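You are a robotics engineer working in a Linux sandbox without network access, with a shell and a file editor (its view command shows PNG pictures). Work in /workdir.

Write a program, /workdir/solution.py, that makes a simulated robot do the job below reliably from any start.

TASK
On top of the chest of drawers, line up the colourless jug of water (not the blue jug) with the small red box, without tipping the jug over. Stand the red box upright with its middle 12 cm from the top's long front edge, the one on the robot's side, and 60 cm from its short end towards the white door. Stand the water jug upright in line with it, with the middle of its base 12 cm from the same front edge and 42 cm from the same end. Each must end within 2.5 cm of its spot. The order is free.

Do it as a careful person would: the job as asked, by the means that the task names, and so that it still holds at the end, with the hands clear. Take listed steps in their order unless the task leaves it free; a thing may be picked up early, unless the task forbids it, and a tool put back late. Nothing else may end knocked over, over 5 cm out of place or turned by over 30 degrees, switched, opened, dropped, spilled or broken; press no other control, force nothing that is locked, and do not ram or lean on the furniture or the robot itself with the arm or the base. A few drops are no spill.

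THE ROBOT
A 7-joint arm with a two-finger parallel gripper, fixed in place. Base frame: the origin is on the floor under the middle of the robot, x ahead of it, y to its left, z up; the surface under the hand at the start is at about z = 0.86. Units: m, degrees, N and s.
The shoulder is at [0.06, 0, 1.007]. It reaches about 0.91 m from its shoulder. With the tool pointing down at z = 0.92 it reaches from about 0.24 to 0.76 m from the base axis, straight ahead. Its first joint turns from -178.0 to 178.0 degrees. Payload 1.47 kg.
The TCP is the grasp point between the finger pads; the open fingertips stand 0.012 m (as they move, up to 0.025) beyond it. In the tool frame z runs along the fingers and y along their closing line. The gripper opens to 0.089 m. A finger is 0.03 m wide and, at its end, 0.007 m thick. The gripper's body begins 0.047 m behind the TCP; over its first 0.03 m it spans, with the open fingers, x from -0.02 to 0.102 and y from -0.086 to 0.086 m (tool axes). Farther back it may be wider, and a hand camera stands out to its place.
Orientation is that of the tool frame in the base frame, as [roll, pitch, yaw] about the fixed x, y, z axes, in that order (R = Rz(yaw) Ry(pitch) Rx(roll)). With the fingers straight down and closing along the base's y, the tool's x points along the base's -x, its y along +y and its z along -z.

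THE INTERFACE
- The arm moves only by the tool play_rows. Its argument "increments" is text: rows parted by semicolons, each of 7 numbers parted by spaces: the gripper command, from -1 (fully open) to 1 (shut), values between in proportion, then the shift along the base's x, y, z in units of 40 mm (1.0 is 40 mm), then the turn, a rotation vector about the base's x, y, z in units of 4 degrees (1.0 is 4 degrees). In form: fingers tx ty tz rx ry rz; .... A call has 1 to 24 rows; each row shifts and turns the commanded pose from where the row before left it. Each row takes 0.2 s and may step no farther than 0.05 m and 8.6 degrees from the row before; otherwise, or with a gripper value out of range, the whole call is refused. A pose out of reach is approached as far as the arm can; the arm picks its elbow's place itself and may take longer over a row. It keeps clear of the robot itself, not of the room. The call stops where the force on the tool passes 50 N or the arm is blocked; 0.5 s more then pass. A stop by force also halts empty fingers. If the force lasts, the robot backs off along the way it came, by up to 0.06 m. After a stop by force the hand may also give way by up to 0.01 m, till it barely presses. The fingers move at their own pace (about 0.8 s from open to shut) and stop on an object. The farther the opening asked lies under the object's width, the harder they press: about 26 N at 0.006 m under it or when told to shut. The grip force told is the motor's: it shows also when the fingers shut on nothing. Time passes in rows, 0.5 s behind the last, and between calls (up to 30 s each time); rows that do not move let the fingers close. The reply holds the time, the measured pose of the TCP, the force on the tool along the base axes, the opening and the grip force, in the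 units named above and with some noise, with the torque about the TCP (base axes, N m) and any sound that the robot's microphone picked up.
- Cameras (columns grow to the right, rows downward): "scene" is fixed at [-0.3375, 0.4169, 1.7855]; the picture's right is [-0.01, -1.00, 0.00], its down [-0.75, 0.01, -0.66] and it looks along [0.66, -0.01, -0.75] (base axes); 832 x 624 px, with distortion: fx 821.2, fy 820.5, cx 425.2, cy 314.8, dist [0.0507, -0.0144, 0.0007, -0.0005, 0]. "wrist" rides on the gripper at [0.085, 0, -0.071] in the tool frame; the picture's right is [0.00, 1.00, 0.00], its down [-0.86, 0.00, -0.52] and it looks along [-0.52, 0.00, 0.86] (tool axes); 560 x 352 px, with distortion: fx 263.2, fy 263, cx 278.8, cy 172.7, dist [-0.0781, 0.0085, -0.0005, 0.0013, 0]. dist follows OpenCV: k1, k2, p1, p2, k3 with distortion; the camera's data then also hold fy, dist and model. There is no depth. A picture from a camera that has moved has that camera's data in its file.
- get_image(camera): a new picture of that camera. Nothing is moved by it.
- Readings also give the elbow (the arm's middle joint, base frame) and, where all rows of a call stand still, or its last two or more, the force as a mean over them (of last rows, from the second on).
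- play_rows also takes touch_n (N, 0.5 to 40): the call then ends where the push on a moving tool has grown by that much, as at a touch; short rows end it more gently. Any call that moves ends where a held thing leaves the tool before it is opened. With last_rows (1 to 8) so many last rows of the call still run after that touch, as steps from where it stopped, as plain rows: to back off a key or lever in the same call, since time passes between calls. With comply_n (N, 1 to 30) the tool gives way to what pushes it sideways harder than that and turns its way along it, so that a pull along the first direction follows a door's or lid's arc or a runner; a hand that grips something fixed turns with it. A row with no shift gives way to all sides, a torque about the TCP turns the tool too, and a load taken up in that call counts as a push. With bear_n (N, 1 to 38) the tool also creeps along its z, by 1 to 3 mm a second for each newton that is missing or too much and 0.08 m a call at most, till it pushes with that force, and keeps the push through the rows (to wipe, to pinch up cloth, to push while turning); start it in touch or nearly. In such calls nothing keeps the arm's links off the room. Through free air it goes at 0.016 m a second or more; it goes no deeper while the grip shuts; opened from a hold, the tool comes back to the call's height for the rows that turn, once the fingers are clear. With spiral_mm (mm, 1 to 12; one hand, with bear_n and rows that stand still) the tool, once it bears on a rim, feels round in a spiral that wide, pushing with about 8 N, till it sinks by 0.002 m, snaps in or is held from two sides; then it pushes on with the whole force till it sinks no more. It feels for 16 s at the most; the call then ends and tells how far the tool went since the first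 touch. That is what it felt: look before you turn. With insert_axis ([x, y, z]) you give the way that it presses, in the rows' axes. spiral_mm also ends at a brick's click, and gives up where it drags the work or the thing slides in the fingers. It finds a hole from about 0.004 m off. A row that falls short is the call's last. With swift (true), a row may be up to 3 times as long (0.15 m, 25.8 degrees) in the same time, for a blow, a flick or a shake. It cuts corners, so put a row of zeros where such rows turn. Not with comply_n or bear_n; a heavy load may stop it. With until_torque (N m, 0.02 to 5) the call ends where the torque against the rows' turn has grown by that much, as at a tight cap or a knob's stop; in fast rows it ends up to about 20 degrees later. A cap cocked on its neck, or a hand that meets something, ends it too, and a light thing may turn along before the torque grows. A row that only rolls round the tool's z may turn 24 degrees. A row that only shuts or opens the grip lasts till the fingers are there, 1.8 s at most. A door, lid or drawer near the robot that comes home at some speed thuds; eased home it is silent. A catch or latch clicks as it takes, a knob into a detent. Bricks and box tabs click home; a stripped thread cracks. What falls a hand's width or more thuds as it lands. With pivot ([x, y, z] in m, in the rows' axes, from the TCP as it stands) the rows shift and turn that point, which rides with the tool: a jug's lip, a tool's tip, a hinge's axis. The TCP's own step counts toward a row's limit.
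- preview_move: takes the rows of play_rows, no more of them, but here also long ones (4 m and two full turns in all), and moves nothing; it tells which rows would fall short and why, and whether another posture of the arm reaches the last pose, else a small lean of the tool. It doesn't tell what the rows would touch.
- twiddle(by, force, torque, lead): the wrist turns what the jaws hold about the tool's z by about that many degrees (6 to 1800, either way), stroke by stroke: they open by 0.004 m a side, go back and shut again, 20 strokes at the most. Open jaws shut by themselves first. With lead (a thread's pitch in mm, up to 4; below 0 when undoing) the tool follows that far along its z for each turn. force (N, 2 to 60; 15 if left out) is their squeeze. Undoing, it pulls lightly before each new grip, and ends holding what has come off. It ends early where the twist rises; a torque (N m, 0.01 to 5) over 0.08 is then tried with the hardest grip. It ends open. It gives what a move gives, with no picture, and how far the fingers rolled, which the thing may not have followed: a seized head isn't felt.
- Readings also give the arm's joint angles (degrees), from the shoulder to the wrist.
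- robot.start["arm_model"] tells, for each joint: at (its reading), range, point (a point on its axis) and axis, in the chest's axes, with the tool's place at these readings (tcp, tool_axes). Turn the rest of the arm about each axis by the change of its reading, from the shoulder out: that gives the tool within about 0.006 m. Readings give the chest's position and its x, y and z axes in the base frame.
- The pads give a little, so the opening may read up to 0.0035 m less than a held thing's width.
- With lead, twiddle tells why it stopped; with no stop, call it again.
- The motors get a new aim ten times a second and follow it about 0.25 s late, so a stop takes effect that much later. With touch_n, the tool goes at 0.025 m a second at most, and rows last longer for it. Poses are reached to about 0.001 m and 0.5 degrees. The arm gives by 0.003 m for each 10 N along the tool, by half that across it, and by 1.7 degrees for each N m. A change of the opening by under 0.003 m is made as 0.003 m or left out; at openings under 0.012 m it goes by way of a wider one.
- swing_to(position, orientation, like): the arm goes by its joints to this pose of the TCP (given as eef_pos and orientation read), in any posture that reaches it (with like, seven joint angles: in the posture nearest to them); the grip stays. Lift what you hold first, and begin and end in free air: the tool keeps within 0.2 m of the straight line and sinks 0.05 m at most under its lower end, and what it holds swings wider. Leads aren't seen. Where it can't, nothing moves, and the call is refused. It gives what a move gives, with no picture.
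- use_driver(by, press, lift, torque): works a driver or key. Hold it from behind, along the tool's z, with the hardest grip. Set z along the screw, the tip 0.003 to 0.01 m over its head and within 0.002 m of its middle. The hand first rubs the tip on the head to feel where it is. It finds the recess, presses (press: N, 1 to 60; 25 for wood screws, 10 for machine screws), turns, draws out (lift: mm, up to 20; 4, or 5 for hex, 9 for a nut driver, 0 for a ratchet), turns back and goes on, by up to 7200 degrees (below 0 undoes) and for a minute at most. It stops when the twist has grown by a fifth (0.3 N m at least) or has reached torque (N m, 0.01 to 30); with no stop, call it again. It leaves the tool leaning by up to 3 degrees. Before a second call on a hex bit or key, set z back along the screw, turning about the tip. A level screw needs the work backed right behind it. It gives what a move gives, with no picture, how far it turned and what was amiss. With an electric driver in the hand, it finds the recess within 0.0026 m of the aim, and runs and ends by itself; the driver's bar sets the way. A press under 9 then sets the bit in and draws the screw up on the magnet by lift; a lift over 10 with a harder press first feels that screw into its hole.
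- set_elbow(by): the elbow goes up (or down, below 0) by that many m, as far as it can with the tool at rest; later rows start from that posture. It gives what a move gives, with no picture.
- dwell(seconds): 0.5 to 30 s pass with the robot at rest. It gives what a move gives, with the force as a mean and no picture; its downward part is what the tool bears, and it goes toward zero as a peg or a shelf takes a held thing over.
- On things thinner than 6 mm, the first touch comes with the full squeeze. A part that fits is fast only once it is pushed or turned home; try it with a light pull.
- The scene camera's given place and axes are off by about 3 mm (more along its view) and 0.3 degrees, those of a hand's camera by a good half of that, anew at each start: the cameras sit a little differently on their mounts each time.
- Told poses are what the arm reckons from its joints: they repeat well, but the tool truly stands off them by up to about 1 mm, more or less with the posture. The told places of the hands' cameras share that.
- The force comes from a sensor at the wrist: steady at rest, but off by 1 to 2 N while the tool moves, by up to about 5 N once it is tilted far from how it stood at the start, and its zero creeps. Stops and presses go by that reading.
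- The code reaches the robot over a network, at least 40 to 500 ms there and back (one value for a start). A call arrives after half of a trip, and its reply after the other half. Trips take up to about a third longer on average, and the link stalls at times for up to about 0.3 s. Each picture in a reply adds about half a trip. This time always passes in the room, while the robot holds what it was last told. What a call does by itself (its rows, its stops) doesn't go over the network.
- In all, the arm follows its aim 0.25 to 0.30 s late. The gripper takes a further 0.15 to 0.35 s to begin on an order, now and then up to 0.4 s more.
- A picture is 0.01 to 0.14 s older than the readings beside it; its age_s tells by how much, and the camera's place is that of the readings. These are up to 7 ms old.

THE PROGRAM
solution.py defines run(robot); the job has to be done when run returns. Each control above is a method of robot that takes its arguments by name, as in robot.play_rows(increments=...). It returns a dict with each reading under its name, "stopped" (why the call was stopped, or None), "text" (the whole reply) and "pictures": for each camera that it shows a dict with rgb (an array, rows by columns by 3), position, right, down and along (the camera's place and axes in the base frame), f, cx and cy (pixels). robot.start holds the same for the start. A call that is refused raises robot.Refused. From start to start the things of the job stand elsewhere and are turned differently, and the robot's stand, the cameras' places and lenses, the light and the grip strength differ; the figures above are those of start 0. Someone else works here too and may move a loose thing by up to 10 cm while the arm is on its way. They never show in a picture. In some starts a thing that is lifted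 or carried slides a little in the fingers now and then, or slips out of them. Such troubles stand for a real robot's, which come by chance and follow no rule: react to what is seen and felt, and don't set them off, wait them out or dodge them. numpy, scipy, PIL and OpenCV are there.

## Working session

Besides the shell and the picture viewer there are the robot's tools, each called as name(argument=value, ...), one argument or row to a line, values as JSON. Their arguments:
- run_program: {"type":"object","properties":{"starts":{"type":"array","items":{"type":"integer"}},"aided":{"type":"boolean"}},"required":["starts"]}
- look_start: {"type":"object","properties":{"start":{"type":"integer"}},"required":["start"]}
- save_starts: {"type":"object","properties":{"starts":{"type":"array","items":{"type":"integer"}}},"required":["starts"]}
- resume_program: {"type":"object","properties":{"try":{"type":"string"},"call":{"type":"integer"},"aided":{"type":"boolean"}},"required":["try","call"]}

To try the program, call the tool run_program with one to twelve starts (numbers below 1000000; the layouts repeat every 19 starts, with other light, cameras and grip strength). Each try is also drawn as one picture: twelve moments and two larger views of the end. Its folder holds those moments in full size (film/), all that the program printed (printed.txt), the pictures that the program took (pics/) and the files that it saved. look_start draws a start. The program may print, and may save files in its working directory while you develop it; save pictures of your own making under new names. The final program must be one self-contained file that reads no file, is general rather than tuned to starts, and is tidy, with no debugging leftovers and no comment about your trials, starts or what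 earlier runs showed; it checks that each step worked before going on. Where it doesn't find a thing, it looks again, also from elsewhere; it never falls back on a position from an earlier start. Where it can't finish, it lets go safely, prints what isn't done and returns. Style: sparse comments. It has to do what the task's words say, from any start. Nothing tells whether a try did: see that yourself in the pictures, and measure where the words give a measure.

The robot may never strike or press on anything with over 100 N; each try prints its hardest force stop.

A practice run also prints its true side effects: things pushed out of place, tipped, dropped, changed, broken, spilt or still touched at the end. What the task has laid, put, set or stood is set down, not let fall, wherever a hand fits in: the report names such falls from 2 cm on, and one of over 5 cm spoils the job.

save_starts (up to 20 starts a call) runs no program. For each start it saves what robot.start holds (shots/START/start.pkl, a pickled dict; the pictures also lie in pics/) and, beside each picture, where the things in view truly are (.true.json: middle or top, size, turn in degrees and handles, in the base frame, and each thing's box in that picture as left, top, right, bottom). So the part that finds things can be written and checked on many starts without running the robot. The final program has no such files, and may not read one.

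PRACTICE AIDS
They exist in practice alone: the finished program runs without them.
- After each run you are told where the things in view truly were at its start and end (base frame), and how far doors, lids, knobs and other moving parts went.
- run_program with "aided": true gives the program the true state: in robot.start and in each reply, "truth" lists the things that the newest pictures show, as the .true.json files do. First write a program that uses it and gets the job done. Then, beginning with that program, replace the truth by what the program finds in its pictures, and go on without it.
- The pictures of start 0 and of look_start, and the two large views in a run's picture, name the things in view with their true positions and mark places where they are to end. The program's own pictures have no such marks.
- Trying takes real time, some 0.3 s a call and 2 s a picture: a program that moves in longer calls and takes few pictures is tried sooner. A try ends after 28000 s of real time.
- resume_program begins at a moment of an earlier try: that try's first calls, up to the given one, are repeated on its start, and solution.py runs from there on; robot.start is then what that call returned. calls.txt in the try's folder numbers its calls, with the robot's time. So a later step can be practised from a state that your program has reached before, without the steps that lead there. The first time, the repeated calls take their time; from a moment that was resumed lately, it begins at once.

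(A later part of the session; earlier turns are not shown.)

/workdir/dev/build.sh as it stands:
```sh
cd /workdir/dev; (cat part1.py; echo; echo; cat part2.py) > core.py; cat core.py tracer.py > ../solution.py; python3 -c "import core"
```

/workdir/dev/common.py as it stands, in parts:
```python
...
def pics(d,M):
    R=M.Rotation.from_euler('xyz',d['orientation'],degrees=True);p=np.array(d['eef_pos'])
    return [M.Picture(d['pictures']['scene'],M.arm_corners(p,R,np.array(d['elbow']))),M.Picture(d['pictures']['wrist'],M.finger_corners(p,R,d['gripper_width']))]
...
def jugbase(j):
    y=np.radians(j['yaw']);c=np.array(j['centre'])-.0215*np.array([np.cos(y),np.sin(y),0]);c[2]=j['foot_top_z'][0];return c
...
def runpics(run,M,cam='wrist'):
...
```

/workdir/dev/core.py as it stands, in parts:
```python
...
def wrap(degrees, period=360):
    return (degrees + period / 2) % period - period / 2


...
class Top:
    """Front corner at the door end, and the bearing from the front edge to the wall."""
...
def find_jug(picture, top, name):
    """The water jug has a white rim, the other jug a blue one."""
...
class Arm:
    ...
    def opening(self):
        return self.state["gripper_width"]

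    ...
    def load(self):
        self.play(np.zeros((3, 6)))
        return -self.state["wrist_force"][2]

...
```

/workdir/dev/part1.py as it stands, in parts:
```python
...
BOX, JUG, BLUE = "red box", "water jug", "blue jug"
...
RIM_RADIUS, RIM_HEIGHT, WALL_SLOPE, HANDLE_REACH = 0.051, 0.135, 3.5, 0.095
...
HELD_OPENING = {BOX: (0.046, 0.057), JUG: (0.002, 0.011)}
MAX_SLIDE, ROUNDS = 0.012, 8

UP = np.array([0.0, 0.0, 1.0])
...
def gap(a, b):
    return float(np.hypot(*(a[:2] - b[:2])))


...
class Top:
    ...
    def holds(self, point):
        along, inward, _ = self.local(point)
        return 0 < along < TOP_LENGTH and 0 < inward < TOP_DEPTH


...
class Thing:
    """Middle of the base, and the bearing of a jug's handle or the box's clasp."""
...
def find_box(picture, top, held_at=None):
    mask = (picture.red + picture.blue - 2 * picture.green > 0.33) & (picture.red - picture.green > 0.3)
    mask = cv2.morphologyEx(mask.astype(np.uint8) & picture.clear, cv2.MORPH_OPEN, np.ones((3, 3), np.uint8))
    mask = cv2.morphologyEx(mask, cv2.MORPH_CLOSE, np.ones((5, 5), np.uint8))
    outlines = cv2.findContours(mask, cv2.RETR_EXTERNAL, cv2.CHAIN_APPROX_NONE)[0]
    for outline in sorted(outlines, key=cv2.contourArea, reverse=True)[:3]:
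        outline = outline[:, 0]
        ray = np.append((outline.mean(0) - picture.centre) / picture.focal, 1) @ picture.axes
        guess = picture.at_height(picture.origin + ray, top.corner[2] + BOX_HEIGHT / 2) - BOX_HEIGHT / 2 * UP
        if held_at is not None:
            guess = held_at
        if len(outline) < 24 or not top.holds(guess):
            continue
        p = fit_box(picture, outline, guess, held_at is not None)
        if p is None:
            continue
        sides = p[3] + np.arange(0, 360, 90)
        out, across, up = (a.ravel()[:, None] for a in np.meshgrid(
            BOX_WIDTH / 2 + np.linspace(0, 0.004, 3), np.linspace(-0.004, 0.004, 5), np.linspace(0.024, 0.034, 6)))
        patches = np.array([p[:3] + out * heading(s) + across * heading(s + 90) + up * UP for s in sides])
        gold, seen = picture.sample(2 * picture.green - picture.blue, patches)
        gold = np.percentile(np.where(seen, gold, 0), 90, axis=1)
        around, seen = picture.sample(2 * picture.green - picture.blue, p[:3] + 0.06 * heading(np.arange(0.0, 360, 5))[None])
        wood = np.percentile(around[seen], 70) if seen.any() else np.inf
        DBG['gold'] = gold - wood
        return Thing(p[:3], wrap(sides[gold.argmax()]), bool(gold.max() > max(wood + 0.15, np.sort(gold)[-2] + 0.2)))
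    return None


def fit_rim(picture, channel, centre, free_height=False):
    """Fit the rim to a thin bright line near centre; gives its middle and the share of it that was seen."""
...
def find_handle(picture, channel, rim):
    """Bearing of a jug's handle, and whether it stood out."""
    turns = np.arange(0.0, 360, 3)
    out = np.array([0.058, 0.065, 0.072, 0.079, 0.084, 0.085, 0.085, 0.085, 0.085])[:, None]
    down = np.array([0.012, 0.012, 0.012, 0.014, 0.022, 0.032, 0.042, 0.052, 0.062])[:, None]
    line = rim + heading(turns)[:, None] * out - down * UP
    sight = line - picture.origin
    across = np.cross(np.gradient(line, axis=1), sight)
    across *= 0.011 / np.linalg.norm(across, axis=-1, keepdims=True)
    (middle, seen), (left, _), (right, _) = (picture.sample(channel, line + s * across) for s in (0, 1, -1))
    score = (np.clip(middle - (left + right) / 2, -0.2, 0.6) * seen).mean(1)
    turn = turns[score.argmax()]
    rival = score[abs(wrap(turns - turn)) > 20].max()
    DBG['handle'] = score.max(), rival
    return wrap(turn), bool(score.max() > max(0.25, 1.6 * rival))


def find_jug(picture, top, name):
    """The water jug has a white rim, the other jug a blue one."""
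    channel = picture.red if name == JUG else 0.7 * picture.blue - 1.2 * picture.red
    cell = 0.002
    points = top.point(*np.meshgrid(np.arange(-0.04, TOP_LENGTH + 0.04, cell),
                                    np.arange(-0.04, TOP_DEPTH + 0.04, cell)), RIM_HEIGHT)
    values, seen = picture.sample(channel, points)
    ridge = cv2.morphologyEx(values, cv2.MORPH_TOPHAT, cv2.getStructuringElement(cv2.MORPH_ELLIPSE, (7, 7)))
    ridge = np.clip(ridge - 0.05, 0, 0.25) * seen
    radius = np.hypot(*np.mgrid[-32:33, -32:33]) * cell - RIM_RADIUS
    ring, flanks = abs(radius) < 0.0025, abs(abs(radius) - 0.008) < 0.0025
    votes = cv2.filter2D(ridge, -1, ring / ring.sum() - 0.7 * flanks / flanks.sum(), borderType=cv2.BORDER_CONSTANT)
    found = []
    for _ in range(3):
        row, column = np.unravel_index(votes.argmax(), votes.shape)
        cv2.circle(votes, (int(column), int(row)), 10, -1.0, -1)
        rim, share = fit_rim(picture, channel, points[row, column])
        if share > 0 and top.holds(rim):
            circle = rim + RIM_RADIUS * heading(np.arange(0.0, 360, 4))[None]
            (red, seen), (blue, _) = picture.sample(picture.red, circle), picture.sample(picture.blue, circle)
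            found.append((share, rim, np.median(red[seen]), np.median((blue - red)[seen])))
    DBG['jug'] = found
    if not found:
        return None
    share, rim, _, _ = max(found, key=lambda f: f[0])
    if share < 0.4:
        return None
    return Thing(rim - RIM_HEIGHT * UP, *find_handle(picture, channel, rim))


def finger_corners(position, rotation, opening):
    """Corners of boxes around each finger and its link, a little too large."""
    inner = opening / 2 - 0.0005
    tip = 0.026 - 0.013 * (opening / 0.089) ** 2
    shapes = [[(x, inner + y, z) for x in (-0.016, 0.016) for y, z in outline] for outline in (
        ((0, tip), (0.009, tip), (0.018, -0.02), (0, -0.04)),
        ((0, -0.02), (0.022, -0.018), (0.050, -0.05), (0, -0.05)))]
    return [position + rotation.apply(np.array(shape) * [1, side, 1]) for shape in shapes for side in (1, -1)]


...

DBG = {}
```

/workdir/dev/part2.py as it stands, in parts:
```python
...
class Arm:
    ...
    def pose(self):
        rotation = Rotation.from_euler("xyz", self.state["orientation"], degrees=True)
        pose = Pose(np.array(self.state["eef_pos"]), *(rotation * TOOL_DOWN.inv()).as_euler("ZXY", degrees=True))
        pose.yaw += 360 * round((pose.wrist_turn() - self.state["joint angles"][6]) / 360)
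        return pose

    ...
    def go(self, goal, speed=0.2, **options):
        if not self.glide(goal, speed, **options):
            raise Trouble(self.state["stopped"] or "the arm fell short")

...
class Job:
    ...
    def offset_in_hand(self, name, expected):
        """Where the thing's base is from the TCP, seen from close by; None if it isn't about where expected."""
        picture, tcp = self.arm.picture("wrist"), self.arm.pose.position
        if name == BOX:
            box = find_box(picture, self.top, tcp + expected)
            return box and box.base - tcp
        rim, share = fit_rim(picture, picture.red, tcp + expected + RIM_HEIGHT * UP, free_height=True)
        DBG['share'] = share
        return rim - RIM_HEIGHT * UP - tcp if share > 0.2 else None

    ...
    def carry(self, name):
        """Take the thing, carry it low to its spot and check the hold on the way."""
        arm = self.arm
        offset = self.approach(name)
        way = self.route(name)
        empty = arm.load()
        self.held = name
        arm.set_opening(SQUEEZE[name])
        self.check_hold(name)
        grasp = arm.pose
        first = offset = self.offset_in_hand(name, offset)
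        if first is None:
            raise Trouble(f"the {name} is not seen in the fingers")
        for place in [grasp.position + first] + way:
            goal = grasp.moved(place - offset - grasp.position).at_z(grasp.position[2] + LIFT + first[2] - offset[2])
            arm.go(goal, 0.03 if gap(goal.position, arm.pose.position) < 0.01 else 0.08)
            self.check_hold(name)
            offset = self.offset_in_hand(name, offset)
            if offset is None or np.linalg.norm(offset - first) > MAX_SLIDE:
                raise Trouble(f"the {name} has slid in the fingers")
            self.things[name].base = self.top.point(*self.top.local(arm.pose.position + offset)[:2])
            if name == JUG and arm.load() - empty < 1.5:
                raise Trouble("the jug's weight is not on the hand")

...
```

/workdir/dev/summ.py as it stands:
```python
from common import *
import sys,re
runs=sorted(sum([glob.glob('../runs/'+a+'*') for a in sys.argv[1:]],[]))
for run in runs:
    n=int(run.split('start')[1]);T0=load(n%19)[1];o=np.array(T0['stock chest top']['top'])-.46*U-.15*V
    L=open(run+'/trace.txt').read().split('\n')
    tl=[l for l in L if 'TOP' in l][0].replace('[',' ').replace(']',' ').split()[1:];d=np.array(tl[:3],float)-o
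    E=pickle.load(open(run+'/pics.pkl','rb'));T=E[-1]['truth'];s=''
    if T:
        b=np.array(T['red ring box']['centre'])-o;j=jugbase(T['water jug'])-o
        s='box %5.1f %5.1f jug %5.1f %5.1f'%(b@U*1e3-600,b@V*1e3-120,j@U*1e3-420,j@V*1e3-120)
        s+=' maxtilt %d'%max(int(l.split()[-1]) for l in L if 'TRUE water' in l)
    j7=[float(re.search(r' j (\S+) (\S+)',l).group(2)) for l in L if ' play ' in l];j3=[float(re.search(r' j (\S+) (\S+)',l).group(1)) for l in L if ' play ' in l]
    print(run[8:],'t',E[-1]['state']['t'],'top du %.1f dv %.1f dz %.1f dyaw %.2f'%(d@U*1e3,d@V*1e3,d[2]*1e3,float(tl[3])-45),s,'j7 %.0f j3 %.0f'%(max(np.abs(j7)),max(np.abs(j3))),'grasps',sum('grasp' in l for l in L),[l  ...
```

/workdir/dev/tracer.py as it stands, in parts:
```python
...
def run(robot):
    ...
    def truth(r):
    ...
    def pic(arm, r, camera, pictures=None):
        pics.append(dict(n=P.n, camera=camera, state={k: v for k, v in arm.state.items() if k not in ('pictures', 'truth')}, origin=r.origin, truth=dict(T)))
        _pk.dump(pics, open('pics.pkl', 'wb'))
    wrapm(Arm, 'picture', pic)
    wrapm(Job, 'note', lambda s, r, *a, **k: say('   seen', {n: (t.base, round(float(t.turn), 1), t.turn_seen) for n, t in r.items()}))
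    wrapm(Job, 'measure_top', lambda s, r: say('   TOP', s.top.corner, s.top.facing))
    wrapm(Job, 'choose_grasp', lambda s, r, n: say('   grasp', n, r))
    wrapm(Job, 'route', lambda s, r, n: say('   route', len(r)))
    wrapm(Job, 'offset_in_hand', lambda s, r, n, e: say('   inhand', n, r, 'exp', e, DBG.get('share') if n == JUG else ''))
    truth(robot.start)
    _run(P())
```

```bash
cd /workdir/dev; cp part1.py part1_old.py; cp part2.py part2_old.py; python3 - <<'E'
import re
p=open('part1.py').read()
p=p.replace("        DBG['gold'] = gold - wood\n","").replace("    DBG['handle'] = score.max(), rival\n","").replace("\nDBG = {}\n","").replace("\nDBG = {}","")
old=p[p.index("    found = []\n    for _ in range(3):"):p.index("def finger_corners")]
new='''    best, found = 0.4, None
    for _ in range(3):
        row, column = np.unravel_index(votes.argmax(), votes.shape)
        cv2.circle(votes, (int(column), int(row)), 10, -1.0, -1)
        rim, share = fit_rim(picture, channel, points[row, column])
        if share > best and top.holds(rim):
            best, found = share, rim
    if found is None:
        return None
    return Thing(found - RIM_HEIGHT * UP, *find_handle(picture, channel, found))


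'''
p=p.replace(old,new)
open('part1.py','w').write(p.rstrip()+"\n")

q=open('part2.py').read()
q=q.replace("        DBG['share'] = share\n","")
q=q.replace('''            arm.go(goal, 0.03 if gap(goal.position, arm.pose.position) < 0.01 else 0.08)
''','''            arm.go(goal, CREEP, **options)
            options = {"touch_n": 2.5}
''').replace('''        for place in [grasp.position + first] + way:
''','''        options = {}
        for place in [grasp.position + first] + way:
''')
open('part2.py','w').write(q)
p=open('part1.py').read().replace("MAX_SLIDE, ROUNDS = 0.012, 8","MAX_SLIDE, CREEP, ROUNDS = 0.012, 0.025, 8")
open('part1.py','w').write(p)
t=open('tracer.py').read()
t=t.replace("DBG.get('share') if n == JUG else ''","D.get('share') if n == JUG else ''")
t=t.replace("    truth(robot.start)\n","""    D = {}
    G = globals()
    _fr = G.setdefault('_fit_rim', G['fit_rim'])

    def fr(*a, **k):
        r = _fr(*a, **k)
        D['share'] = round(r[1], 2)
        return r
    G['fit_rim'] = fr
    truth(robot.start)
""")
open('tracer.py','w').write(t)
E
sh build.sh; grep -n DBG ../solution.py
```

```text
(no output)
```

run_program(
  starts=[172,169,153,159,131,121],
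  aided=true,
)

```text
start 172: the program ran to its end; ended at 108 s after 60 calls; force stops 0; side effects: none; picture: runs/011_start172/film.png
truly, at the start (base frame, m): red ring box middle [0.146, 0.513, 0.873], turned -154.0 degrees; stock chest top top [0.297, 0.368, 0.86], turned 45.0 degrees; water jug middle [0.46, 0.14, 0.928], turned -55.0 degrees; jug of bath detergent middle [0.662, 0.195, 0.928], turned -45.0 degrees; wire drawer middle [0.502, 0.159, 0.78], slid to 0.0 (shut 0.0, open 0.26)
truly, at the end (base frame, m): red ring box middle [0.173, 0.445, 0.873], turned -155.0 degrees; stock chest top top [0.297, 0.368, 0.86], turned 45.0 degrees; water jug middle [0.313, 0.302, 0.928], turned -55.0 degrees; red ring box lid middle [0.174, 0.445, 0.89], turned to 0.0 degrees (shut 0.0, open 100.0)
truly, parts that move: wire drawer slides from 0 (shut) to 260 (open) mm: 0 at the start, 0 to 0 on the way, 0 at the end; red ring box lid turns from 0 (shut) to 100 (open) degrees: -0 at the start, -0 to -0 on the way, 0 at the end; signets drawer slides from 0 (shut) to 260 (open) mm: 0 at the start, 0 to 0 on the way, 0 at the end
Done: the red box stands 0.1 cm from its spot.
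Done: the water jug stands 0.2 cm from its spot.

start 169: the program ran to its end; ended at 103 s after 67 calls; force stops 0; side effects: none; picture: runs/011_start169/film.png
truly, at the start (base frame, m): red ring box middle [0.096, 0.523, 0.873], turned 162.0 degrees; stock chest top top [0.297, 0.368, 0.86], turned 45.0 degrees; water jug middle [0.582, 0.09, 0.928], turned -55.0 degrees; jug of bath detergent middle [0.704, 0.201, 0.928], turned -45.0 degrees; wire drawer middle [0.502, 0.159, 0.78], slid to 0.0 (shut 0.0, open 0.26)
truly, at the end (base frame, m): red ring box middle [0.173, 0.448, 0.873], turned 162.0 degrees; stock chest top top [0.297, 0.368, 0.86], turned 45.0 degrees; water jug middle [0.309, 0.305, 0.928], turned -52.0 degrees; red ring box lid middle [0.173, 0.447, 0.89], turned to -0.0 degrees (shut 0.0, open 100.0); signets drawer middle [0.295, 0.366, 0.78], slid to 0.0 (shut 0.0, open 0.26); finished drawer middle [0.088, 0.573, 0.78], slid to 0.0 (shut 0.0, open 0.26)
truly, parts that move: wire drawer slides from 0 (shut) to 260 (open) mm: 0 at the start, 0 to 0 on the way, 0 at the end; signets drawer slides from 0 (shut) to 260 (open) mm: 0 at the start, 0 to 0 on the way, 0 at the end; red ring box lid turns from 0 (shut) to 100 (open) degrees: -0 at the start, -0 to -0 on the way, -0 at the end; finished drawer slides from 0 (shut) to 260 (open) mm: 0 at the start, 0 to 0 on the way, 0 at the end; sheet drawer slides from 0 (shut) to 260 (open) mm: 0 at the start, 0 to 0 on the way, 0 at the end; scrap drawer slides from 0 (shut) to 260 (open) mm: 0 at the start, 0 to 0 on the way, 0 at the end; stones drawer slides from 0 (shut) to 260 (open) mm: 0 at the start, 0 to 0 on the way, 0 at the end; orders drawer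 slides from 0 (shut) to 260 (open) mm: 0 at the start, 0 to 0 on the way, 0 at the end
Done: the red box stands 0.2 cm from its spot.
Done: the water jug stands 0.6 cm from its spot.

start 153: the program ran to its end; ended at 162 s after 104 calls; force stops 0; side effects: none; picture: runs/011_start153/film.png
truly, at the start (base frame, m): red ring box middle [0.146, 0.513, 0.873], turned -154.0 degrees; stock chest top top [0.297, 0.368, 0.86], turned 45.0 degrees; water jug middle [0.46, 0.14, 0.928], turned -55.0 degrees; jug of bath detergent middle [0.662, 0.195, 0.928], turned -45.0 degrees; wire drawer middle [0.502, 0.159, 0.78], slid to 0.0 (shut 0.0, open 0.26)
truly, at the end (base frame, m): red ring box middle [0.174, 0.45, 0.873], turned -153.0 degrees; stock chest top top [0.297, 0.368, 0.86], turned 45.0 degrees; water jug middle [0.317, 0.306, 0.928], turned -36.0 degrees; red ring box lid middle [0.174, 0.45, 0.89], turned to -0.0 degrees (shut 0.0, open 100.0)
truly, parts that move: wire drawer slides from 0 (shut) to 260 (open) mm: 0 at the start, 0 to 0 on the way, 0 at the end; red ring box lid turns from 0 (shut) to 100 (open) degrees: -0 at the start, -0 to -0 on the way, -0 at the end
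Moving the water jug: stopped in row 4: the force on the tool changed by as much as was asked; the commanded pose now lies on the row's line, as far along as the tool got.
Moving the water jug: stopped in row 13: the force on the tool changed by as much as was asked; the commanded pose now lies on the row's line, as far along as the tool got.
Done: the red box stands 0.5 cm from its spot.
Done: the water jug stands 0.1 cm from its spot.

start 159: the program ran to its end; ended at 92 s after 60 calls; force stops 0; side effects: none; picture: runs/011_start159/film.png
truly, at the start (base frame, m): red ring box middle [0.189, 0.631, 0.873], turned -39.0 degrees; stock chest top top [0.332, 0.474, 0.86], turned 45.0 degrees; water jug middle [0.416, 0.493, 0.928], turned -55.0 degrees; red ring box lid middle [0.189, 0.632, 0.89], turned to -0.0 degrees (shut 0.0, open 100.0)
truly, at the end (base frame, m): red ring box middle [0.207, 0.548, 0.873], turned -41.0 degrees; stock chest top top [0.332, 0.474, 0.86], turned 45.0 degrees; water jug middle [0.346, 0.404, 0.928], turned -58.0 degrees; red ring box lid middle [0.207, 0.548, 0.89], turned to 0.0 degrees (shut 0.0, open 100.0)
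truly, parts that move: red ring box lid turns from 0 (shut) to 100 (open) degrees: -0 at the start, -0 to -0 on the way, 0 at the end; wire drawer slides from 0 (shut) to 260 (open) mm: 0 at the start, 0 to 0 on the way, 0 at the end
Done: the red box stands 0.2 cm from its spot.
Done: the water jug stands 0.0 cm from its spot.

start 131: the program ran to its end; ended at 89 s after 57 calls; force stops 0; side effects: none; picture: runs/011_start131/film.png
truly, at the start (base frame, m): red ring box middle [0.096, 0.523, 0.873], turned 162.0 degrees; stock chest top top [0.297, 0.368, 0.86], turned 45.0 degrees; water jug middle [0.582, 0.09, 0.928], turned -55.0 degrees; wire drawer middle [0.502, 0.159, 0.78], slid to 0.0 (shut 0.0, open 0.26); jug of bath detergent middle [0.704, 0.201, 0.928], turned -45.0 degrees
truly, at the end (base frame, m): red ring box middle [0.169, 0.445, 0.873], turned 161.0 degrees; stock chest top top [0.297, 0.368, 0.86], turned 45.0 degrees; water jug middle [0.315, 0.298, 0.928], turned -55.0 degrees; red ring box lid middle [0.169, 0.445, 0.89], turned to 0.0 degrees (shut 0.0, open 100.0); signets drawer middle [0.295, 0.366, 0.78], slid to 0.0 (shut 0.0, open 0.26)
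truly, parts that move: wire drawer slides from 0 (shut) to 260 (open) mm: 0 at the start, 0 to 0 on the way, 0 at the end; red ring box lid turns from 0 (shut) to 100 (open) degrees: -0 at the start, -0 to -0 on the way, 0 at the end; signets drawer slides from 0 (shut) to 260 (open) mm: 0 at the start, 0 to 0 on the way, 0 at the end
Moving the red box: the red box has slid in the fingers.
Moving the water jug: stopped in row 20: the force on the tool changed by as much as was asked; the commanded pose now lies on the row's line, as far along as the tool got.
Done: the red box stands 0.4 cm from its spot.
Done: the water jug stands 0.5 cm from its spot.

start 121: the program ran to its end; ended at 76 s after 52 calls; force stops 0; side effects: none; picture: runs/011_start121/film.png
truly, at the start (base frame, m): red ring box middle [0.189, 0.631, 0.873], turned -39.0 degrees; stock chest top top [0.332, 0.474, 0.86], turned 45.0 degrees; water jug middle [0.416, 0.493, 0.928], turned -55.0 degrees; red ring box lid middle [0.189, 0.632, 0.89], turned to -0.0 degrees (shut 0.0, open 100.0)
truly, at the end (base frame, m): red ring box middle [0.204, 0.554, 0.873], turned -39.0 degrees; stock chest top top [0.332, 0.474, 0.86], turned 45.0 degrees; water jug middle [0.346, 0.407, 0.928], turned -54.0 degrees; red ring box lid middle [0.204, 0.554, 0.89], turned to 0.0 degrees (shut 0.0, open 100.0); signets drawer middle [0.331, 0.472, 0.78], slid to 0.0 (shut 0.0, open 0.26); finished drawer middle [0.124, 0.679, 0.78], slid to 0.0 (shut 0.0, open 0.26)
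truly, parts that move: red ring box lid turns from 0 (shut) to 100 (open) degrees: -0 at the start, -0 to -0 on the way, 0 at the end; wire drawer slides from 0 (shut) to 260 (open) mm: 0 at the start, 0 to 0 on the way, 0 at the end; signets drawer slides from 0 (shut) to 260 (open) mm: 0 at the start, 0 to 0 on the way, 0 at the end; finished drawer slides from 0 (shut) to 260 (open) mm: 0 at the start, 0 to 0 on the way, 0 at the end; sheet drawer slides from 0 (shut) to 260 (open) mm: 0 at the start, 0 to 0 on the way, 0 at the end; stones drawer slides from 0 (shut) to 260 (open) mm: 0 at the start, 0 to 0 on the way, 0 at the end; scrap drawer slides from 0 (shut) to 260 (open) mm: 0 at the start, 0 to 0 on the way, 0 at the end; orders drawer slides from 0 (shut) to 260 (open) mm: 0 at the start, 0 to 0 on the way, 0 at the end
Moving the red box: the red box has slid in the fingers.
Done: the red box stands 0.6 cm from its spot.
Done: the water jug stands 0.2 cm from its spot.
```

```bash
cd /workdir/dev; python3 summ.py 011 | cut -c1-220; cat > tr.sh <<'E'
cut -c1-190 /workdir/runs/$1/trace.txt | grep -v "^[0-9]* get_image" | sed 's/T \[[^]]*\] //; s/np.float64//g; s/array//g; s/: the force on.*//'
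E
sh tr.sh 011_start153 | awk '/grasp water/{f=1} f'
```

```text
011_start121 t 76.2 top du 4.6 dv -5.7 dz 1.0 dyaw -0.06 box   7.1  -3.9 jug   4.0  -4.1 maxtilt 1 j7 117 j3 45 grasps 2 ['Moving the red box: the red box has slid in the fingers.']
011_start131 t 88.6 top du 1.0 dv -3.7 dz 0.1 dyaw -0.15 box   5.0  -6.1 jug  -1.1  -3.0 maxtilt 0 j7 132 j3 57 grasps 2 ['Moving the red box: the red box has slid in the fingers.', "Moving the water jug: stopped in row 
011_start153 t 161.7 top du 6.7 dv -3.1 dz 4.1 dyaw -0.00 box   5.0   1.0 jug   3.3  -3.1 maxtilt 4 j7 131 j3 52 grasps 7 ["Moving the water jug: stopped in row 4: the force on the tool changed by as much as was asked; t
011_start159 t 91.6 top du -1.4 dv -7.2 dz -0.1 dyaw 0.02 box   0.7  -6.1 jug   1.6  -4.8 maxtilt 0 j7 119 j3 50 grasps 3 []
011_start169 t 102.8 top du 8.3 dv -0.9 dz 4.9 dyaw 0.00 box   4.2  -1.1 jug   8.3  -3.4 maxtilt 1 j7 110 j3 117 grasps 2 []
011_start172 t 107.8 top du 1.6 dv -2.5 dz -2.7 dyaw -0.02 box   2.1  -3.2 jug   3.2  -1.6 maxtilt 0 j7 118 j3 137 grasps 3 []
   grasp water jug Pose(position=([0.4105, 0.1256, 0.9811]), yaw=(-45.00031323521546), roll=3.5, pitch=0.0)
27 play 45.4 [0.445, 0.1593, 1.0991] [-180.0, -0.1, 135.0] F [0.0, -0.2, 0.0] w 0.0441 0.1 j -28.8 -106.8  
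28 play 46.9 [0.4107, 0.1261, 1.0643] [176.5, 0.2, 134.9] F [0.0, -0.3, -0.2] w 0.0441 0.0 j -28.4 -103.6  
29 play 48.2 [0.4105, 0.126, 1.0415] [176.4, -0.3, 134.9] F [0.2, -0.3, 0.0] w 0.0441 0.1 j -29.2 -103.9  
   seen {'water jug': (([0.4443, 0.1602, 0.8641]), -15.0, True), 'blue jug': (([0.6404, 0.2137, 0.8641]), -48.0, True)}
   grasp water jug Pose(position=([0.4101, 0.126 , 0.9811]), yaw=(-45.00031323521546), roll=3.5, pitch=0.0)
31 play 50.1 [0.4104, 0.1261, 1.0639] [176.4, -0.3, 134.9] F [-0.2, -0.3, 0.1] w 0.0441 0.0 j -28.5 -104.1  
32 play 51.4 [0.4104, 0.1255, 1.0416] [176.5, 0.2, 134.9] F [-0.1, 0.1, 0.1] w 0.0441 0.0 j -28.6 -103.8  
   seen {'water jug': (([0.4442, 0.1603, 0.8641]), -15.0, True), 'blue jug': (([0.6399, 0.2138, 0.8641]), -48.0, True)}
34 play 53.1 [0.4099, 0.1258, 1.033] [176.6, 0.2, 134.9] F [0.1, -0.2, 0.1] w 0.0441 0.1 j -28.8 -103.7  
35 play 56.4 [0.4099, 0.1263, 0.9814] [176.4, -0.3, 134.9] F [-0.2, -0.3, 0.2] w 0.0441 0.0 j -30.6 -104.4  
   inhand water jug [ 0.034   0.0338 -0.1173] exp [ 0.0343  0.034  -0.1173] 0.44
   route 3
37 play 58.0 [0.4099, 0.1263, 0.9814] [176.4, -0.3, 134.9] F [0.0, -0.2, 0.4] w 0.0441 0.1 j -30.6 -104.4  
38 play 59.9 [0.4101, 0.1263, 0.9813] [176.4, -0.3, 135.3] F [1.4, -0.3, 0.3] w 0.0057 19.2 j -30.7 -104.8  
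      TRUE water jug [0.458, 0.145, 0.928] -49.0 0
   inhand water jug [ 0.0297  0.0368 -0.117 ] exp [ 0.034   0.0338 -0.1173] 0.39
40 play 62.1 [0.41, 0.1264, 0.9958] [176.9, -0.3, 135.4] F [0.0, -0.4, -5.4] w 0.0057 19.8 j -30.0 -104.8  
      TRUE water jug [0.457, 0.145, 0.942] -49.0 1
   inhand water jug [ 0.0307  0.0371 -0.1176] exp [ 0.0297  0.0368 -0.117 ] 0.36
42 play 63.7 [0.41, 0.1263, 0.9958] [176.9, -0.3, 135.3] F [0.2, -0.3, -5.4] w 0.0057 19.6 j -30.0 -104.8  
43 play 65.2 [0.4061, 0.1302, 0.9989] [176.7, -0.4, 135.3] F [-0.9, -1.2, -0.3] w 0.008 0.5 j -29.3 -104.1 stopped in row 4
      TRUE water jug [0.451, 0.147, 0.931] -47.0 4
44 play 67.0 [0.4069, 0.1298, 0.9923] [176.4, -0.1, 135.3] F [-0.5, -1.1, 0.2] w 0.0057 19.4 j -29.3 -104.0 stopped in row 6
      TRUE water jug [0.455, 0.15, 0.928] -47.0 0
45 play 69.0 [0.4062, 0.13, 0.9925] [176.4, -0.1, 135.3] F [-0.1, -0.4, 0.0] w 0.0441 0.1 j -29.2 -103.9  
46 play 71.1 [0.4065, 0.1299, 1.0642] [176.3, -0.1, 135.3] F [-0.1, -0.2, 0.1] w 0.0441 0.1 j -26.7 -104.2  
47 play 73.0 [0.4065, 0.1298, 1.0639] [176.4, -0.1, 135.3] F [-0.2, -0.2, 0.2] w 0.0889 0.1 j -26.7 -104.2  
48 play 76.2 [0.1977, 0.4206, 1.1637] [179.8, -0.3, 135.0] F [-0.2, -0.3, 0.0] w 0.0889 0.2 j 5.3 -63.6  
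   seen {'red box': (([0.1705, 0.4532, 0.8642]), 27.2, True), 'water jug': (([0.4364, 0.1696, 0.8641]), -15.0, True)}
50 play 79.6 [0.4373, 0.1688, 1.0999] [179.9, 0.1, 135.0] F [0.0, -0.5, -0.1] w 0.0889 0.0 j -23.5 -105.9  
   seen {'water jug': (([0.4372, 0.1678, 0.8641]), -48.0, True), 'blue jug': (([0.6421, 0.2133, 0.8641]), -48.0, True)}
   grasp water jug Pose(position=([0.403 , 0.1336, 0.9811]), yaw=(-45.00031323521546), roll=3.5, pitch=0.0)
52 play 82.0 [0.4368, 0.1693, 1.0995] [-179.7, -0.1, 135.0] F [0.1, -0.3, 0.2] w 0.0441 0.0 j -23.5 -106.0  
53 play 83.5 [0.4028, 0.1342, 1.0633] [176.6, 0.3, 135.0] F [-0.3, -0.4, 0.0] w 0.0441 0.0 j -22.5 -104.6  
54 play 84.9 [0.4033, 0.1324, 1.0414] [176.5, -0.2, 134.9] F [0.0, -0.3, -0.1] w 0.0441 0.1 j -24.8 -104.3  
   seen {'water jug': (([0.4372, 0.1675, 0.8641]), -15.0, True), 'blue jug': (([0.6407, 0.2135, 0.8641]), -48.0, True)}
   grasp water jug Pose(position=([0.403 , 0.1333, 0.9811]), yaw=(-45.00031323521546), roll=3.5, pitch=0.0)
56 play 86.6 [0.403, 0.1327, 1.0646] [176.5, -0.2, 134.9] F [-0.3, -0.4, -0.2] w 0.0441 0.1 j -24.1 -104.4  
57 play 87.9 [0.4031, 0.1328, 1.041] [176.4, 0.4, 134.9] F [-0.1, -0.4, 0.1] w 0.0441 0.1 j -24.1 -103.9  
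   seen {'water jug': (([0.4369, 0.1677, 0.8641]), -15.0, True), 'blue jug': (([0.6406, 0.2137, 0.8641]), -48.0, True)}
59 play 89.5 [0.4026, 0.134, 1.0334] [176.2, -0.1, 134.9] F [0.0, -0.4, -0.1] w 0.0441 0.1 j -24.5 -104.2  
60 play 92.8 [0.403, 0.1343, 0.9801] [176.6, -0.3, 134.9] F [0.0, -0.5, 0.2] w 0.0441 0.0 j -25.9 -104.7  
   inhand water jug [ 0.034   0.0333 -0.1161] exp [ 0.0339  0.0334 -0.116 ] 0.4
   route 3
62 play 94.7 [0.403, 0.1343, 0.9804] [176.6, -0.2, 134.9] F [-0.1, -0.6, 0.0] w 0.0441 0.0 j -25.9 -104.7  
63 play 96.6 [0.4031, 0.1341, 0.9804] [176.6, -0.2, 135.3] F [0.8, -1.3, 0.3] w 0.0061 19.1 j -26.0 -105.1  
      TRUE water jug [0.452, 0.156, 0.928] -39.0 0
   inhand water jug [ 0.0294  0.038  -0.1163] exp [ 0.034   0.0333 -0.1161] 0.36
65 play 98.8 [0.4025, 0.1341, 0.995] [177.0, -0.2, 135.3] F [0.1, -0.3, -5.5] w 0.0061 19.8 j -25.3 -105.0  
      TRUE water jug [0.451, 0.156, 0.941] -39.0 1
   inhand water jug [ 0.031   0.0389 -0.1183] exp [ 0.0294  0.038  -0.1163] 0.32
67 play 100.4 [0.4026, 0.134, 0.9948] [177.1, -0.3, 135.3] F [0.1, -0.5, -5.4] w 0.0061 19.4 j -25.4 -105.0  
68 play 103.8 [0.369, 0.1698, 0.9971] [176.4, -0.2, 135.3] F [0.1, -0.4, -5.1] w 0.0057 19.0 j -19.7 -98.4 stopped in row 13
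      TRUE water jug [0.417, 0.191, 0.94] -42.0 0
69 play 106.1 [0.3688, 0.1695, 0.9867] [176.3, -0.1, 135.3] F [-0.3, -0.4, -4.0] w 0.0053 19.4 j -19.8 -98.4 stopped in row 8
      TRUE water jug [0.417, 0.19, 0.928] -45.0 0
70 play 108.0 [0.3688, 0.1696, 0.9868] [176.3, -0.1, 135.3] F [0.1, -0.4, 0.0] w 0.0441 0.0 j -19.9 -98.4  
71 play 110.2 [0.3692, 0.1699, 1.0643] [176.3, -0.1, 135.3] F [0.1, -0.5, -0.1] w 0.0441 0.1 j -17.9 -98.6  
72 play 112.1 [0.3693, 0.1698, 1.0642] [176.3, -0.1, 135.3] F [0.1, -0.4, 0.0] w 0.0885 0.1 j -17.9 -98.6  
73 play 114.8 [0.1975, 0.4202, 1.1649] [-179.9, -0.1, 135.1] F [0.4, -0.3, -0.1] w 0.0885 0.1 j 8.9 -63.8  
   seen {'red box': (([0.1704, 0.4531, 0.8642]), 26.9, True), 'water jug': (([0.3981, 0.2092, 0.8641]), -45.0, True)}
75 play 117.9 [0.3984, 0.2085, 1.0984] [180.0, 0.1, 134.7] F [0.1, -0.4, 0.0] w 0.0885 0.2 j -15.4 -99.1  
   seen {'water jug': (([0.3988, 0.2074, 0.8641]), -45.0, True)}
   grasp water jug Pose(position=([0.3646, 0.1732, 0.9811]), yaw=(-45.00031323521546), roll=3.5, pitch=0.0)
77 play 120.7 [0.3984, 0.2085, 1.0984] [180.0, 0.2, 134.8] F [-0.1, -0.4, 0.0] w 0.0437 0.1 j -15.3 -99.1  
78 play 122.2 [0.3652, 0.1733, 1.0648] [176.4, -0.1, 135.0] F [-0.1, -0.6, -0.1] w 0.0437 0.1 j -15.0 -98.8  
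79 play 123.5 [0.3651, 0.1733, 1.0413] [176.5, -0.1, 135.0] F [-0.1, -0.4, 0.1] w 0.0437 0.0 j -15.2 -98.8  
   seen {'water jug': (([0.3986, 0.2072, 0.8641]), -15.0, True), 'blue jug': (([0.6393, 0.2128, 0.8641]), -48.0, True)}
   grasp water jug Pose(position=([0.3644, 0.173 , 0.9811]), yaw=(-45.00031323521546), roll=3.5, pitch=0.0)
81 play 125.2 [0.3647, 0.1738, 1.0638] [176.4, -0.1, 135.0] F [0.0, -0.6, -0.1] w 0.0437 0.1 j -14.8 -98.9  
82 play 126.5 [0.364, 0.1728, 1.041] [176.7, 0.4, 135.0] F [0.0, -0.3, 0.0] w 0.0437 0.0 j -14.8 -98.6  
   seen {'water jug': (([0.3984, 0.2073, 0.8641]), -15.0, True), 'blue jug': (([0.6387, 0.2127, 0.8641]), -48.0, True)}
84 play 128.2 [0.364, 0.1731, 1.033] [176.5, -0.1, 135.0] F [0.1, -0.6, 0.1] w 0.0437 0.0 j -15.2 -98.9  
85 play 131.5 [0.364, 0.1732, 0.9808] [176.5, -0.1, 135.0] F [0.2, -0.7, -0.2] w 0.0437 0.0 j -16.0 -99.0  
   inhand water jug [ 0.0342  0.0339 -0.1167] exp [ 0.0344  0.0341 -0.1167] 0.46
   route 2
87 play 133.1 [0.3639, 0.1732, 0.981] [176.5, -0.1, 135.0] F [0.0, -0.6, -0.2] w 0.0437 0.1 j -16.0 -99.0  
88 play 135.3 [0.3642, 0.1733, 0.9809] [176.4, -0.1, 135.0] F [1.7, -0.4, -0.3] w 0.0061 19.7 j -16.0 -99.0  
      TRUE water jug [0.414, 0.197, 0.928] -36.0 0
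   inhand water jug [ 0.0299  0.039  -0.1171] exp [ 0.0342  0.0339 -0.1167] 0.39
90 play 137.5 [0.364, 0.1728, 0.9956] [176.4, -0.2, 135.1] F [-0.3, 0.0, -5.6] w 0.0061 20.0 j -15.7 -99.1  
      TRUE water jug [0.413, 0.197, 0.942] -36.0 0
      TRUE water jug [0.413, 0.196, 0.942] -36.0 0
   inhand water jug [ 0.0298  0.0389 -0.1171] exp [ 0.0299  0.039  -0.1171] 0.4
92 play 139.1 [0.3642, 0.1728, 0.9958] [176.3, -0.2, 135.0] F [0.1, -0.4, -5.4] w 0.0061 19.9 j -15.7 -99.1  
      TRUE water jug [0.413, 0.197, 0.942] -36.0 0
93 play 143.0 [0.3171, 0.225, 0.996] [176.5, 0.1, 135.1] F [-0.2, -0.5, -5.3] w 0.0061 19.4 j -9.2 -89.4  
      TRUE water jug [0.367, 0.248, 0.942] -36.0 0
   inhand water jug [ 0.0299  0.0389 -0.1172] exp [ 0.0298  0.0389 -0.1171] 0.41
95 play 144.6 [0.3173, 0.2248, 0.996] [176.5, 0.1, 135.0] F [-0.1, -0.8, -5.2] w 0.0061 19.3 j -9.3 -89.4  
96 play 148.9 [0.2686, 0.2826, 0.9962] [176.5, 0.1, 135.1] F [0.2, -0.6, -5.2] w 0.0061 19.6 j -1.6 -80.1  
      TRUE water jug [0.318, 0.306, 0.943] -36.0 0
   inhand water jug [ 0.0294  0.0388 -0.1173] exp [ 0.0299  0.0389 -0.1172] 0.42
98 play 150.5 [0.2687, 0.2824, 0.9963] [176.5, 0.1, 135.0] F [0.1, -0.7, -5.4] w 0.0061 20.2 j -1.6 -80.1  
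99 play 153.1 [0.2683, 0.282, 0.9811] [176.4, -0.1, 135.0] F [0.1, -0.8, -4.2] w 0.0061 19.7 j -1.7 -80.2 stopped in row 10
      TRUE water jug [0.317, 0.306, 0.928] -36.0 0
100 play 155.0 [0.2683, 0.2821, 0.9811] [176.4, -0.1, 135.0] F [0.0, -0.5, 0.0] w 0.0441 0.1 j -1.7 -80.2  
101 play 157.4 [0.2683, 0.282, 1.0639] [176.4, -0.1, 135.0] F [-0.3, -0.5, 0.0] w 0.0441 0.0 j -1.2 -80.5  
102 play 159.6 [0.2683, 0.2821, 1.0637] [176.4, -0.1, 135.0] F [0.0, -0.4, -0.1] w 0.0889 0.0 j -1.2 -80.5  
103 play 161.7 [0.1985, 0.4205, 1.1649] [179.9, 0.0, 135.0] F [-0.1, -0.4, -0.1] w 0.0889 0.1 j 10.9 -63.8  
   seen {'red box': (([0.1704, 0.4532, 0.8642]), 27.0, True), 'water jug': (([0.2973, 0.3218, 0.8641]), -39.0, True)}
```

```bash
cd /workdir/dev; sh tr.sh 011_start131 | awk '/grasp water/{f=1} f' | tail -32; sh tr.sh 011_start172 | grep play | head -12; cat ../runs/011_start172/calls.txt | head -5 | cut -c1-200
```

```text
   route 4
36 play 50.8 [0.5377, 0.0719, 0.9768] [176.7, 0.0, 134.8] F [0.0, -0.1, 0.2] w 0.044 0.0 j -56.5 -128.5  
37 play 52.8 [0.5376, 0.0723, 0.9768] [176.6, 0.0, 134.8] F [-0.2, 1.1, 0.2] w 0.0065 24.2 j -56.5 -128.5  
      TRUE water jug [0.583, 0.089, 0.928] -57.0 0
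   inhand water jug [ 0.0337  0.0332 -0.1151] exp [ 0.0313  0.0335 -0.1154] 0.33
39 play 54.7 [0.5373, 0.072, 0.9928] [176.6, -0.1, 134.8] F [-0.1, 0.0, -5.5] w 0.0065 24.2 j -56.1 -127.6  
      TRUE water jug [0.582, 0.089, 0.943] -57.0 0
   inhand water jug [ 0.0344  0.0333 -0.1164] exp [ 0.0337  0.0332 -0.1151] 0.37
41 play 56.0 [0.5373, 0.072, 0.9925] [176.7, -0.1, 134.8] F [-0.1, 0.0, -5.5] w 0.0065 23.9 j -56.1 -127.6  
42 play 60.6 [0.4707, 0.1258, 0.9922] [176.7, -0.1, 134.8] F [-0.1, -0.2, -5.2] w 0.0065 24.1 j -46.9 -108.5  
      TRUE water jug [0.516, 0.143, 0.942] -57.0 0
   inhand water jug [ 0.0342  0.0335 -0.1161] exp [ 0.0344  0.0333 -0.1164] 0.37
44 play 61.9 [0.4709, 0.1257, 0.9922] [176.7, -0.1, 134.8] F [0.0, -0.1, -5.3] w 0.0065 24.7 j -46.9 -108.5  
45 play 66.5 [0.4026, 0.1784, 0.9921] [176.5, 0.3, 134.8] F [0.0, -0.2, -5.4] w 0.0065 23.6 j -34.8 -94.8  
      TRUE water jug [0.448, 0.195, 0.943] -57.0 0
   inhand water jug [ 0.0336  0.0336 -0.1158] exp [ 0.0342  0.0335 -0.1161] 0.41
47 play 67.8 [0.4028, 0.1783, 0.9921] [176.5, 0.3, 134.8] F [-0.1, -0.2, -5.2] w 0.0065 24.1 j -34.8 -94.8  
48 play 72.4 [0.3357, 0.2308, 0.9917] [176.6, -0.2, 134.8] F [-0.1, -0.2, -5.4] w 0.0065 23.6 j -26.2 -83.3  
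      TRUE water jug [0.38, 0.248, 0.942] -57.0 0
   inhand water jug [ 0.0351  0.0338 -0.1165] exp [ 0.0336  0.0336 -0.1158] 0.43
50 play 73.7 [0.3359, 0.2306, 0.9917] [176.6, -0.2, 134.8] F [-0.2, -0.2, -5.4] w 0.0065 23.5 j -26.2 -83.3  
      TRUE water jug [0.381, 0.247, 0.942] -57.0 0
51 play 78.4 [0.2687, 0.2818, 0.9942] [176.5, 0.2, 134.8] F [-0.1, -0.3, -5.3] w 0.0065 24.2 j -16.7 -72.5 stopped in row 20
      TRUE water jug [0.315, 0.298, 0.938] -55.0 0
52 play 80.5 [0.2686, 0.2818, 0.9839] [176.4, 0.2, 134.8] F [-0.2, -0.2, -4.6] w 0.0065 24.5 j -16.8 -72.6 stopped in row 8
      TRUE water jug [0.315, 0.299, 0.928] -55.0 0
53 play 82.5 [0.2686, 0.2818, 0.9839] [176.5, 0.2, 134.8] F [-0.2, -0.2, 0.0] w 0.044 0.0 j -16.8 -72.6  
      TRUE water jug [0.315, 0.298, 0.928] -55.0 0
54 play 84.5 [0.2689, 0.2815, 1.0599] [176.5, 0.2, 134.8] F [-0.2, -0.1, -0.1] w 0.044 0.0 j -14.8 -73.3  
55 play 86.5 [0.269, 0.2815, 1.0598] [176.5, 0.3, 134.8] F [-0.2, -0.1, 0.0] w 0.0888 0.1 j -14.8 -73.3  
56 play 88.6 [0.2022, 0.4171, 1.1602] [179.8, -0.2, 135.0] F [-0.1, -0.4, 0.2] w 0.0888 0.1 j -6.2 -63.5  
   seen {'red box': (([0.1706, 0.4453, 0.8601]), -19.9, False), 'water jug': (([0.3052, 0.3138, 0.8601]), -54.0, True)}
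1 play 4.5 [0.4353, 0.0551, 1.1192] [179.7, 0.0, -75.1] F [-0.2, -0.2, 0.3] w 0.0889 0.0 j 48.2 60.3  
2 play 8.9 [0.478, 0.0911, 1.13] [-179.8, 0.2, 29.8] F [0.0, -0.1, 0.0] w 0.0889 0.0 j 45.9 -25.5  
3 play 13.2 [0.5216, 0.1285, 1.1409] [180.0, 0.3, 134.8] F [-0.1, 0.0, 0.0] w 0.0889 0.1 j 45.7 -117.5  
5 play 16.1 [0.3534, 0.2973, 1.19] [-179.7, -10.2, 135.2] F [-0.3, -0.1, 0.4] w 0.0889 0.0 j 53.5 -102.7  
7 play 18.7 [0.1834, 0.4656, 1.18] [179.8, -19.7, 135.1] F [0.0, -0.1, 1.0] w 0.0889 0.1 j 71.2 -81.3  
9 play 21.9 [0.1462, 0.5146, 1.0572] [179.9, -0.3, 134.8] F [-0.3, 0.5, 0.2] w 0.0889 0.1 j 70.1 -41.6  
11 play 25.7 [0.1463, 0.5134, 1.0581] [179.8, -0.1, -154.4] F [-0.3, 0.0, 0.2] w 0.0889 0.1 j 83.8 -104.8  
12 play 27.6 [0.1461, 0.5134, 0.9445] [179.9, -0.1, -154.0] F [-0.2, 0.2, 0.4] w 0.0889 0.0 j 78.2 -101.3  
14 play 29.7 [0.1462, 0.5132, 1.0577] [-179.7, 0.1, -154.0] F [-0.4, 0.2, 0.1] w 0.0889 0.0 j 83.2 -105.1  
15 play 31.3 [0.1227, 0.4617, 1.0574] [180.0, 0.2, -154.5] F [-0.2, 0.4, 0.1] w 0.0889 0.0 j 103.3 -103.4  
16 play 33.0 [0.1226, 0.4607, 0.9449] [179.8, -0.2, -154.6] F [0.0, 0.2, 0.3] w 0.0889 0.1 j 93.5 -100.3  
18 play 34.7 [0.1228, 0.4624, 0.9374] [-179.8, 0.1, -154.4] F [-0.4, 0.0, 0.4] w 0.0889 0.1 j 91.2 -100.1  
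1 4.5 s play_rows
2 8.9 s play_rows
3 13.2 s play_rows
4 13.4 s get_image
5 16.1 s play_rows
```

```bash
cd /workdir/dev; cat sheet.py; python3 - <<'E'
from common import *
import core as M
for run in sorted(glob.glob('../runs/01[01]*')):
    E=pickle.load(open(run+'/pics.pkl','rb'))
    print(run[8:],'min elbow z %.3f'%min(e['state']['elbow'][2] for e in E), 'j1',min(e['state']['joint angles'][0] for e in E),max(e['state']['joint angles'][0] for e in E))
E
ls ../runs/011_start153/pics | head -40
```

```text
import sys,glob,cv2,numpy as np,os
d=sys.argv[1];names=sys.argv[2:]
fs=sorted(glob.glob(d+'/pics/*_wrist.png')) if not names else [glob.glob(f'{d}/pics/{n}*.png')[0] for n in names]
ims=[]
W,H=(448,282) if len(fs)>9 else (560,352)
nc=4 if len(fs)>9 else 3
for f in fs:
    s=cv2.resize(cv2.imread(f),(W,H),interpolation=cv2.INTER_AREA)
    cv2.putText(s,os.path.basename(f)[:3],(5,22),0,.7,(0,255,255),2);ims.append(s)
while len(ims)%nc: ims.append(np.zeros_like(ims[0]))
cv2.imwrite('/workdir/dev/z.png',np.vstack([np.hstack(ims[k:k+nc]) for k in range(0,len(ims),nc)]))
010_start11 min elbow z 1.244 j1 45.1 96.6
010_start12 min elbow z 1.256 j1 67.6 102.9
010_start13 min elbow z 1.246 j1 39.8 87.2
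010_start14 min elbow z 1.227 j1 35.9 79.7
010_start16 min elbow z 1.205 j1 62.3 155.3
010_start17 min elbow z 1.271 j1 7.9 51.8
010_start18 min elbow z 1.259 j1 26.0 75.9
010_start9 min elbow z 1.229 j1 30.8 76.6
011_start121 min elbow z 1.192 j1 56.9 107.6
011_start131 min elbow z 1.259 j1 59.3 102.3
011_start153 min elbow z 1.266 j1 47.2 90.6
011_start159 min elbow z 1.161 j1 60.1 108.5
011_start169 min elbow z 1.256 j1 84.8 140.9
011_start172 min elbow z 1.185 j1 -81.9 21.6
000_scene.json
000_scene.png
000_wrist.json
000_wrist.png
002_wrist.json
002_wrist.png
005_wrist.json
005_wrist.png
007_wrist.json
007_wrist.png
010_wrist.json
010_wrist.png
014_wrist.json
014_wrist.png
017_wrist.json
017_wrist.png
021_wrist.json
021_wrist.png
024_wrist.json
024_wrist.png
026_wrist.json
026_wrist.png
033_wrist.json
033_wrist.png
038_wrist.json
038_wrist.png
042_wrist.json
042_wrist.png
045_wrist.json
045_wrist.png
049_wrist.json
049_wrist.png
052_wrist.json
052_wrist.png
062_wrist.json
062_wrist.png
064_wrist.json
064_wrist.png
069_wrist.json
069_wrist.png
```

```bash
cd /workdir/dev; cat > t_handle.py <<'E'
from common import *
import core as M,sys
bad=[]
for run in sorted(sum([glob.glob('../runs/'+a+'*') for a in sys.argv[1:]],[])):
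    L=open(run+'/trace.txt').read().split('\n')
    tl=[l for l in L if 'TOP' in l][0].replace('[',' ').replace(']',' ').split()[1:]
    top=M.Top(np.array(tl[:3],float),float(tl[3]))
    o=[]
    for e,P,rgb in runpics(run,M):
        if e['state']['gripper_width']<0.03 or 'water jug' not in e['truth']: continue
        t=M.find_jug(P,top,M.JUG)
        if t is None: continue
        tj=e['truth']['water jug']
        if M.gap(t.base,jugbase(tj))>0.02: o.append('POS!');continue
        d=M.wrap(t.turn-tj['yaw'])
        o.append(('%d'%d)+('' if t.turn_seen else '?'))
        if abs(d)>12 and t.turn_seen: bad.append(e['file'])
    print(run[8:],' '.join(o))
print(bad)
E
python3 t_handle.py 009 010 011
```

```text
009_start1 -5 -2 -2 1 -2? -2
009_start2 -2 1 -2? 0
009_start3 1 1 -2? -1
009_start4 -2 -2? -2 -2? 0
009_start5 -2 -2 -2? -2 40? -2
009_start6 -2? -2 1 -2? -47? -1
009_start7 -2 -2 76? 70? 1 -2 -1
009_start8 -2? -2 -2? -2 -2? -1
010_start11 -131? -2 1 -2 -2? -1
010_start12 -2 1 -2? 1? -1
010_start13 1 -2? -2 -2? 0 0 -3? 0? -1 -1
010_start14 -8 -5 1 -2? 1 -140? 1 55? 1
010_start16 -5? -2 1 1 43 43 1
010_start17 112? 1 -161? -2 -50? -1
010_start18 1 -2 1 -2 1
010_start9 -2 1 139? 1 -2? 1? 1
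011_start121 1 -152? 70? 1 40? -47? 0
011_start131 -5? 1? -2? -2? -2? 1
011_start153 -5 -2 -2 1 40 40 -47? -1? -1 32 32 0 0 30 30 -57? -3
011_start159 -2 67? 67? 1 -2 -2
011_start169 -5? 1? -161? 1? 1? 73? 4? -2 40? 91? 1
011_start172 -8 -2 -2 1 -2? 1? 1
['../runs/010_start16/pics/037_wrist.png', '../runs/010_start16/pics/041_wrist.png', '../runs/011_start153/pics/038_wrist.png', '../runs/011_start153/pics/042_wrist.png', '../runs/011_start153/pics/069_wrist.png', '../runs/011_start153/pics/073_wrist.png', '../runs/011_start153/pics/100_wrist.png', '../runs/011_start153/pics/104_wrist.png']
```

```bash
cd /workdir/dev; python3 sheet.py ../runs/011_start153 033 038 045 064 069 100; cp z.png z1.png; python3 sheet.py ../runs/010_start16 032 037 041 2>&1 | tail -1; ls ../runs/010_start16/pics | grep png | tr '\n' ' '
```

```text
000_scene.png 000_wrist.png 002_wrist.png 005_wrist.png 007_wrist.png 010_wrist.png 014_wrist.png 017_wrist.png 021_wrist.png 023_wrist.png 026_wrist.png 032_wrist.png 037_wrist.png 041_wrist.png 044_wrist.png 048_wrist.png 050_wrist.png 054_wrist.png 058_wrist.png 061_wrist.png 070_wrist.png 
```

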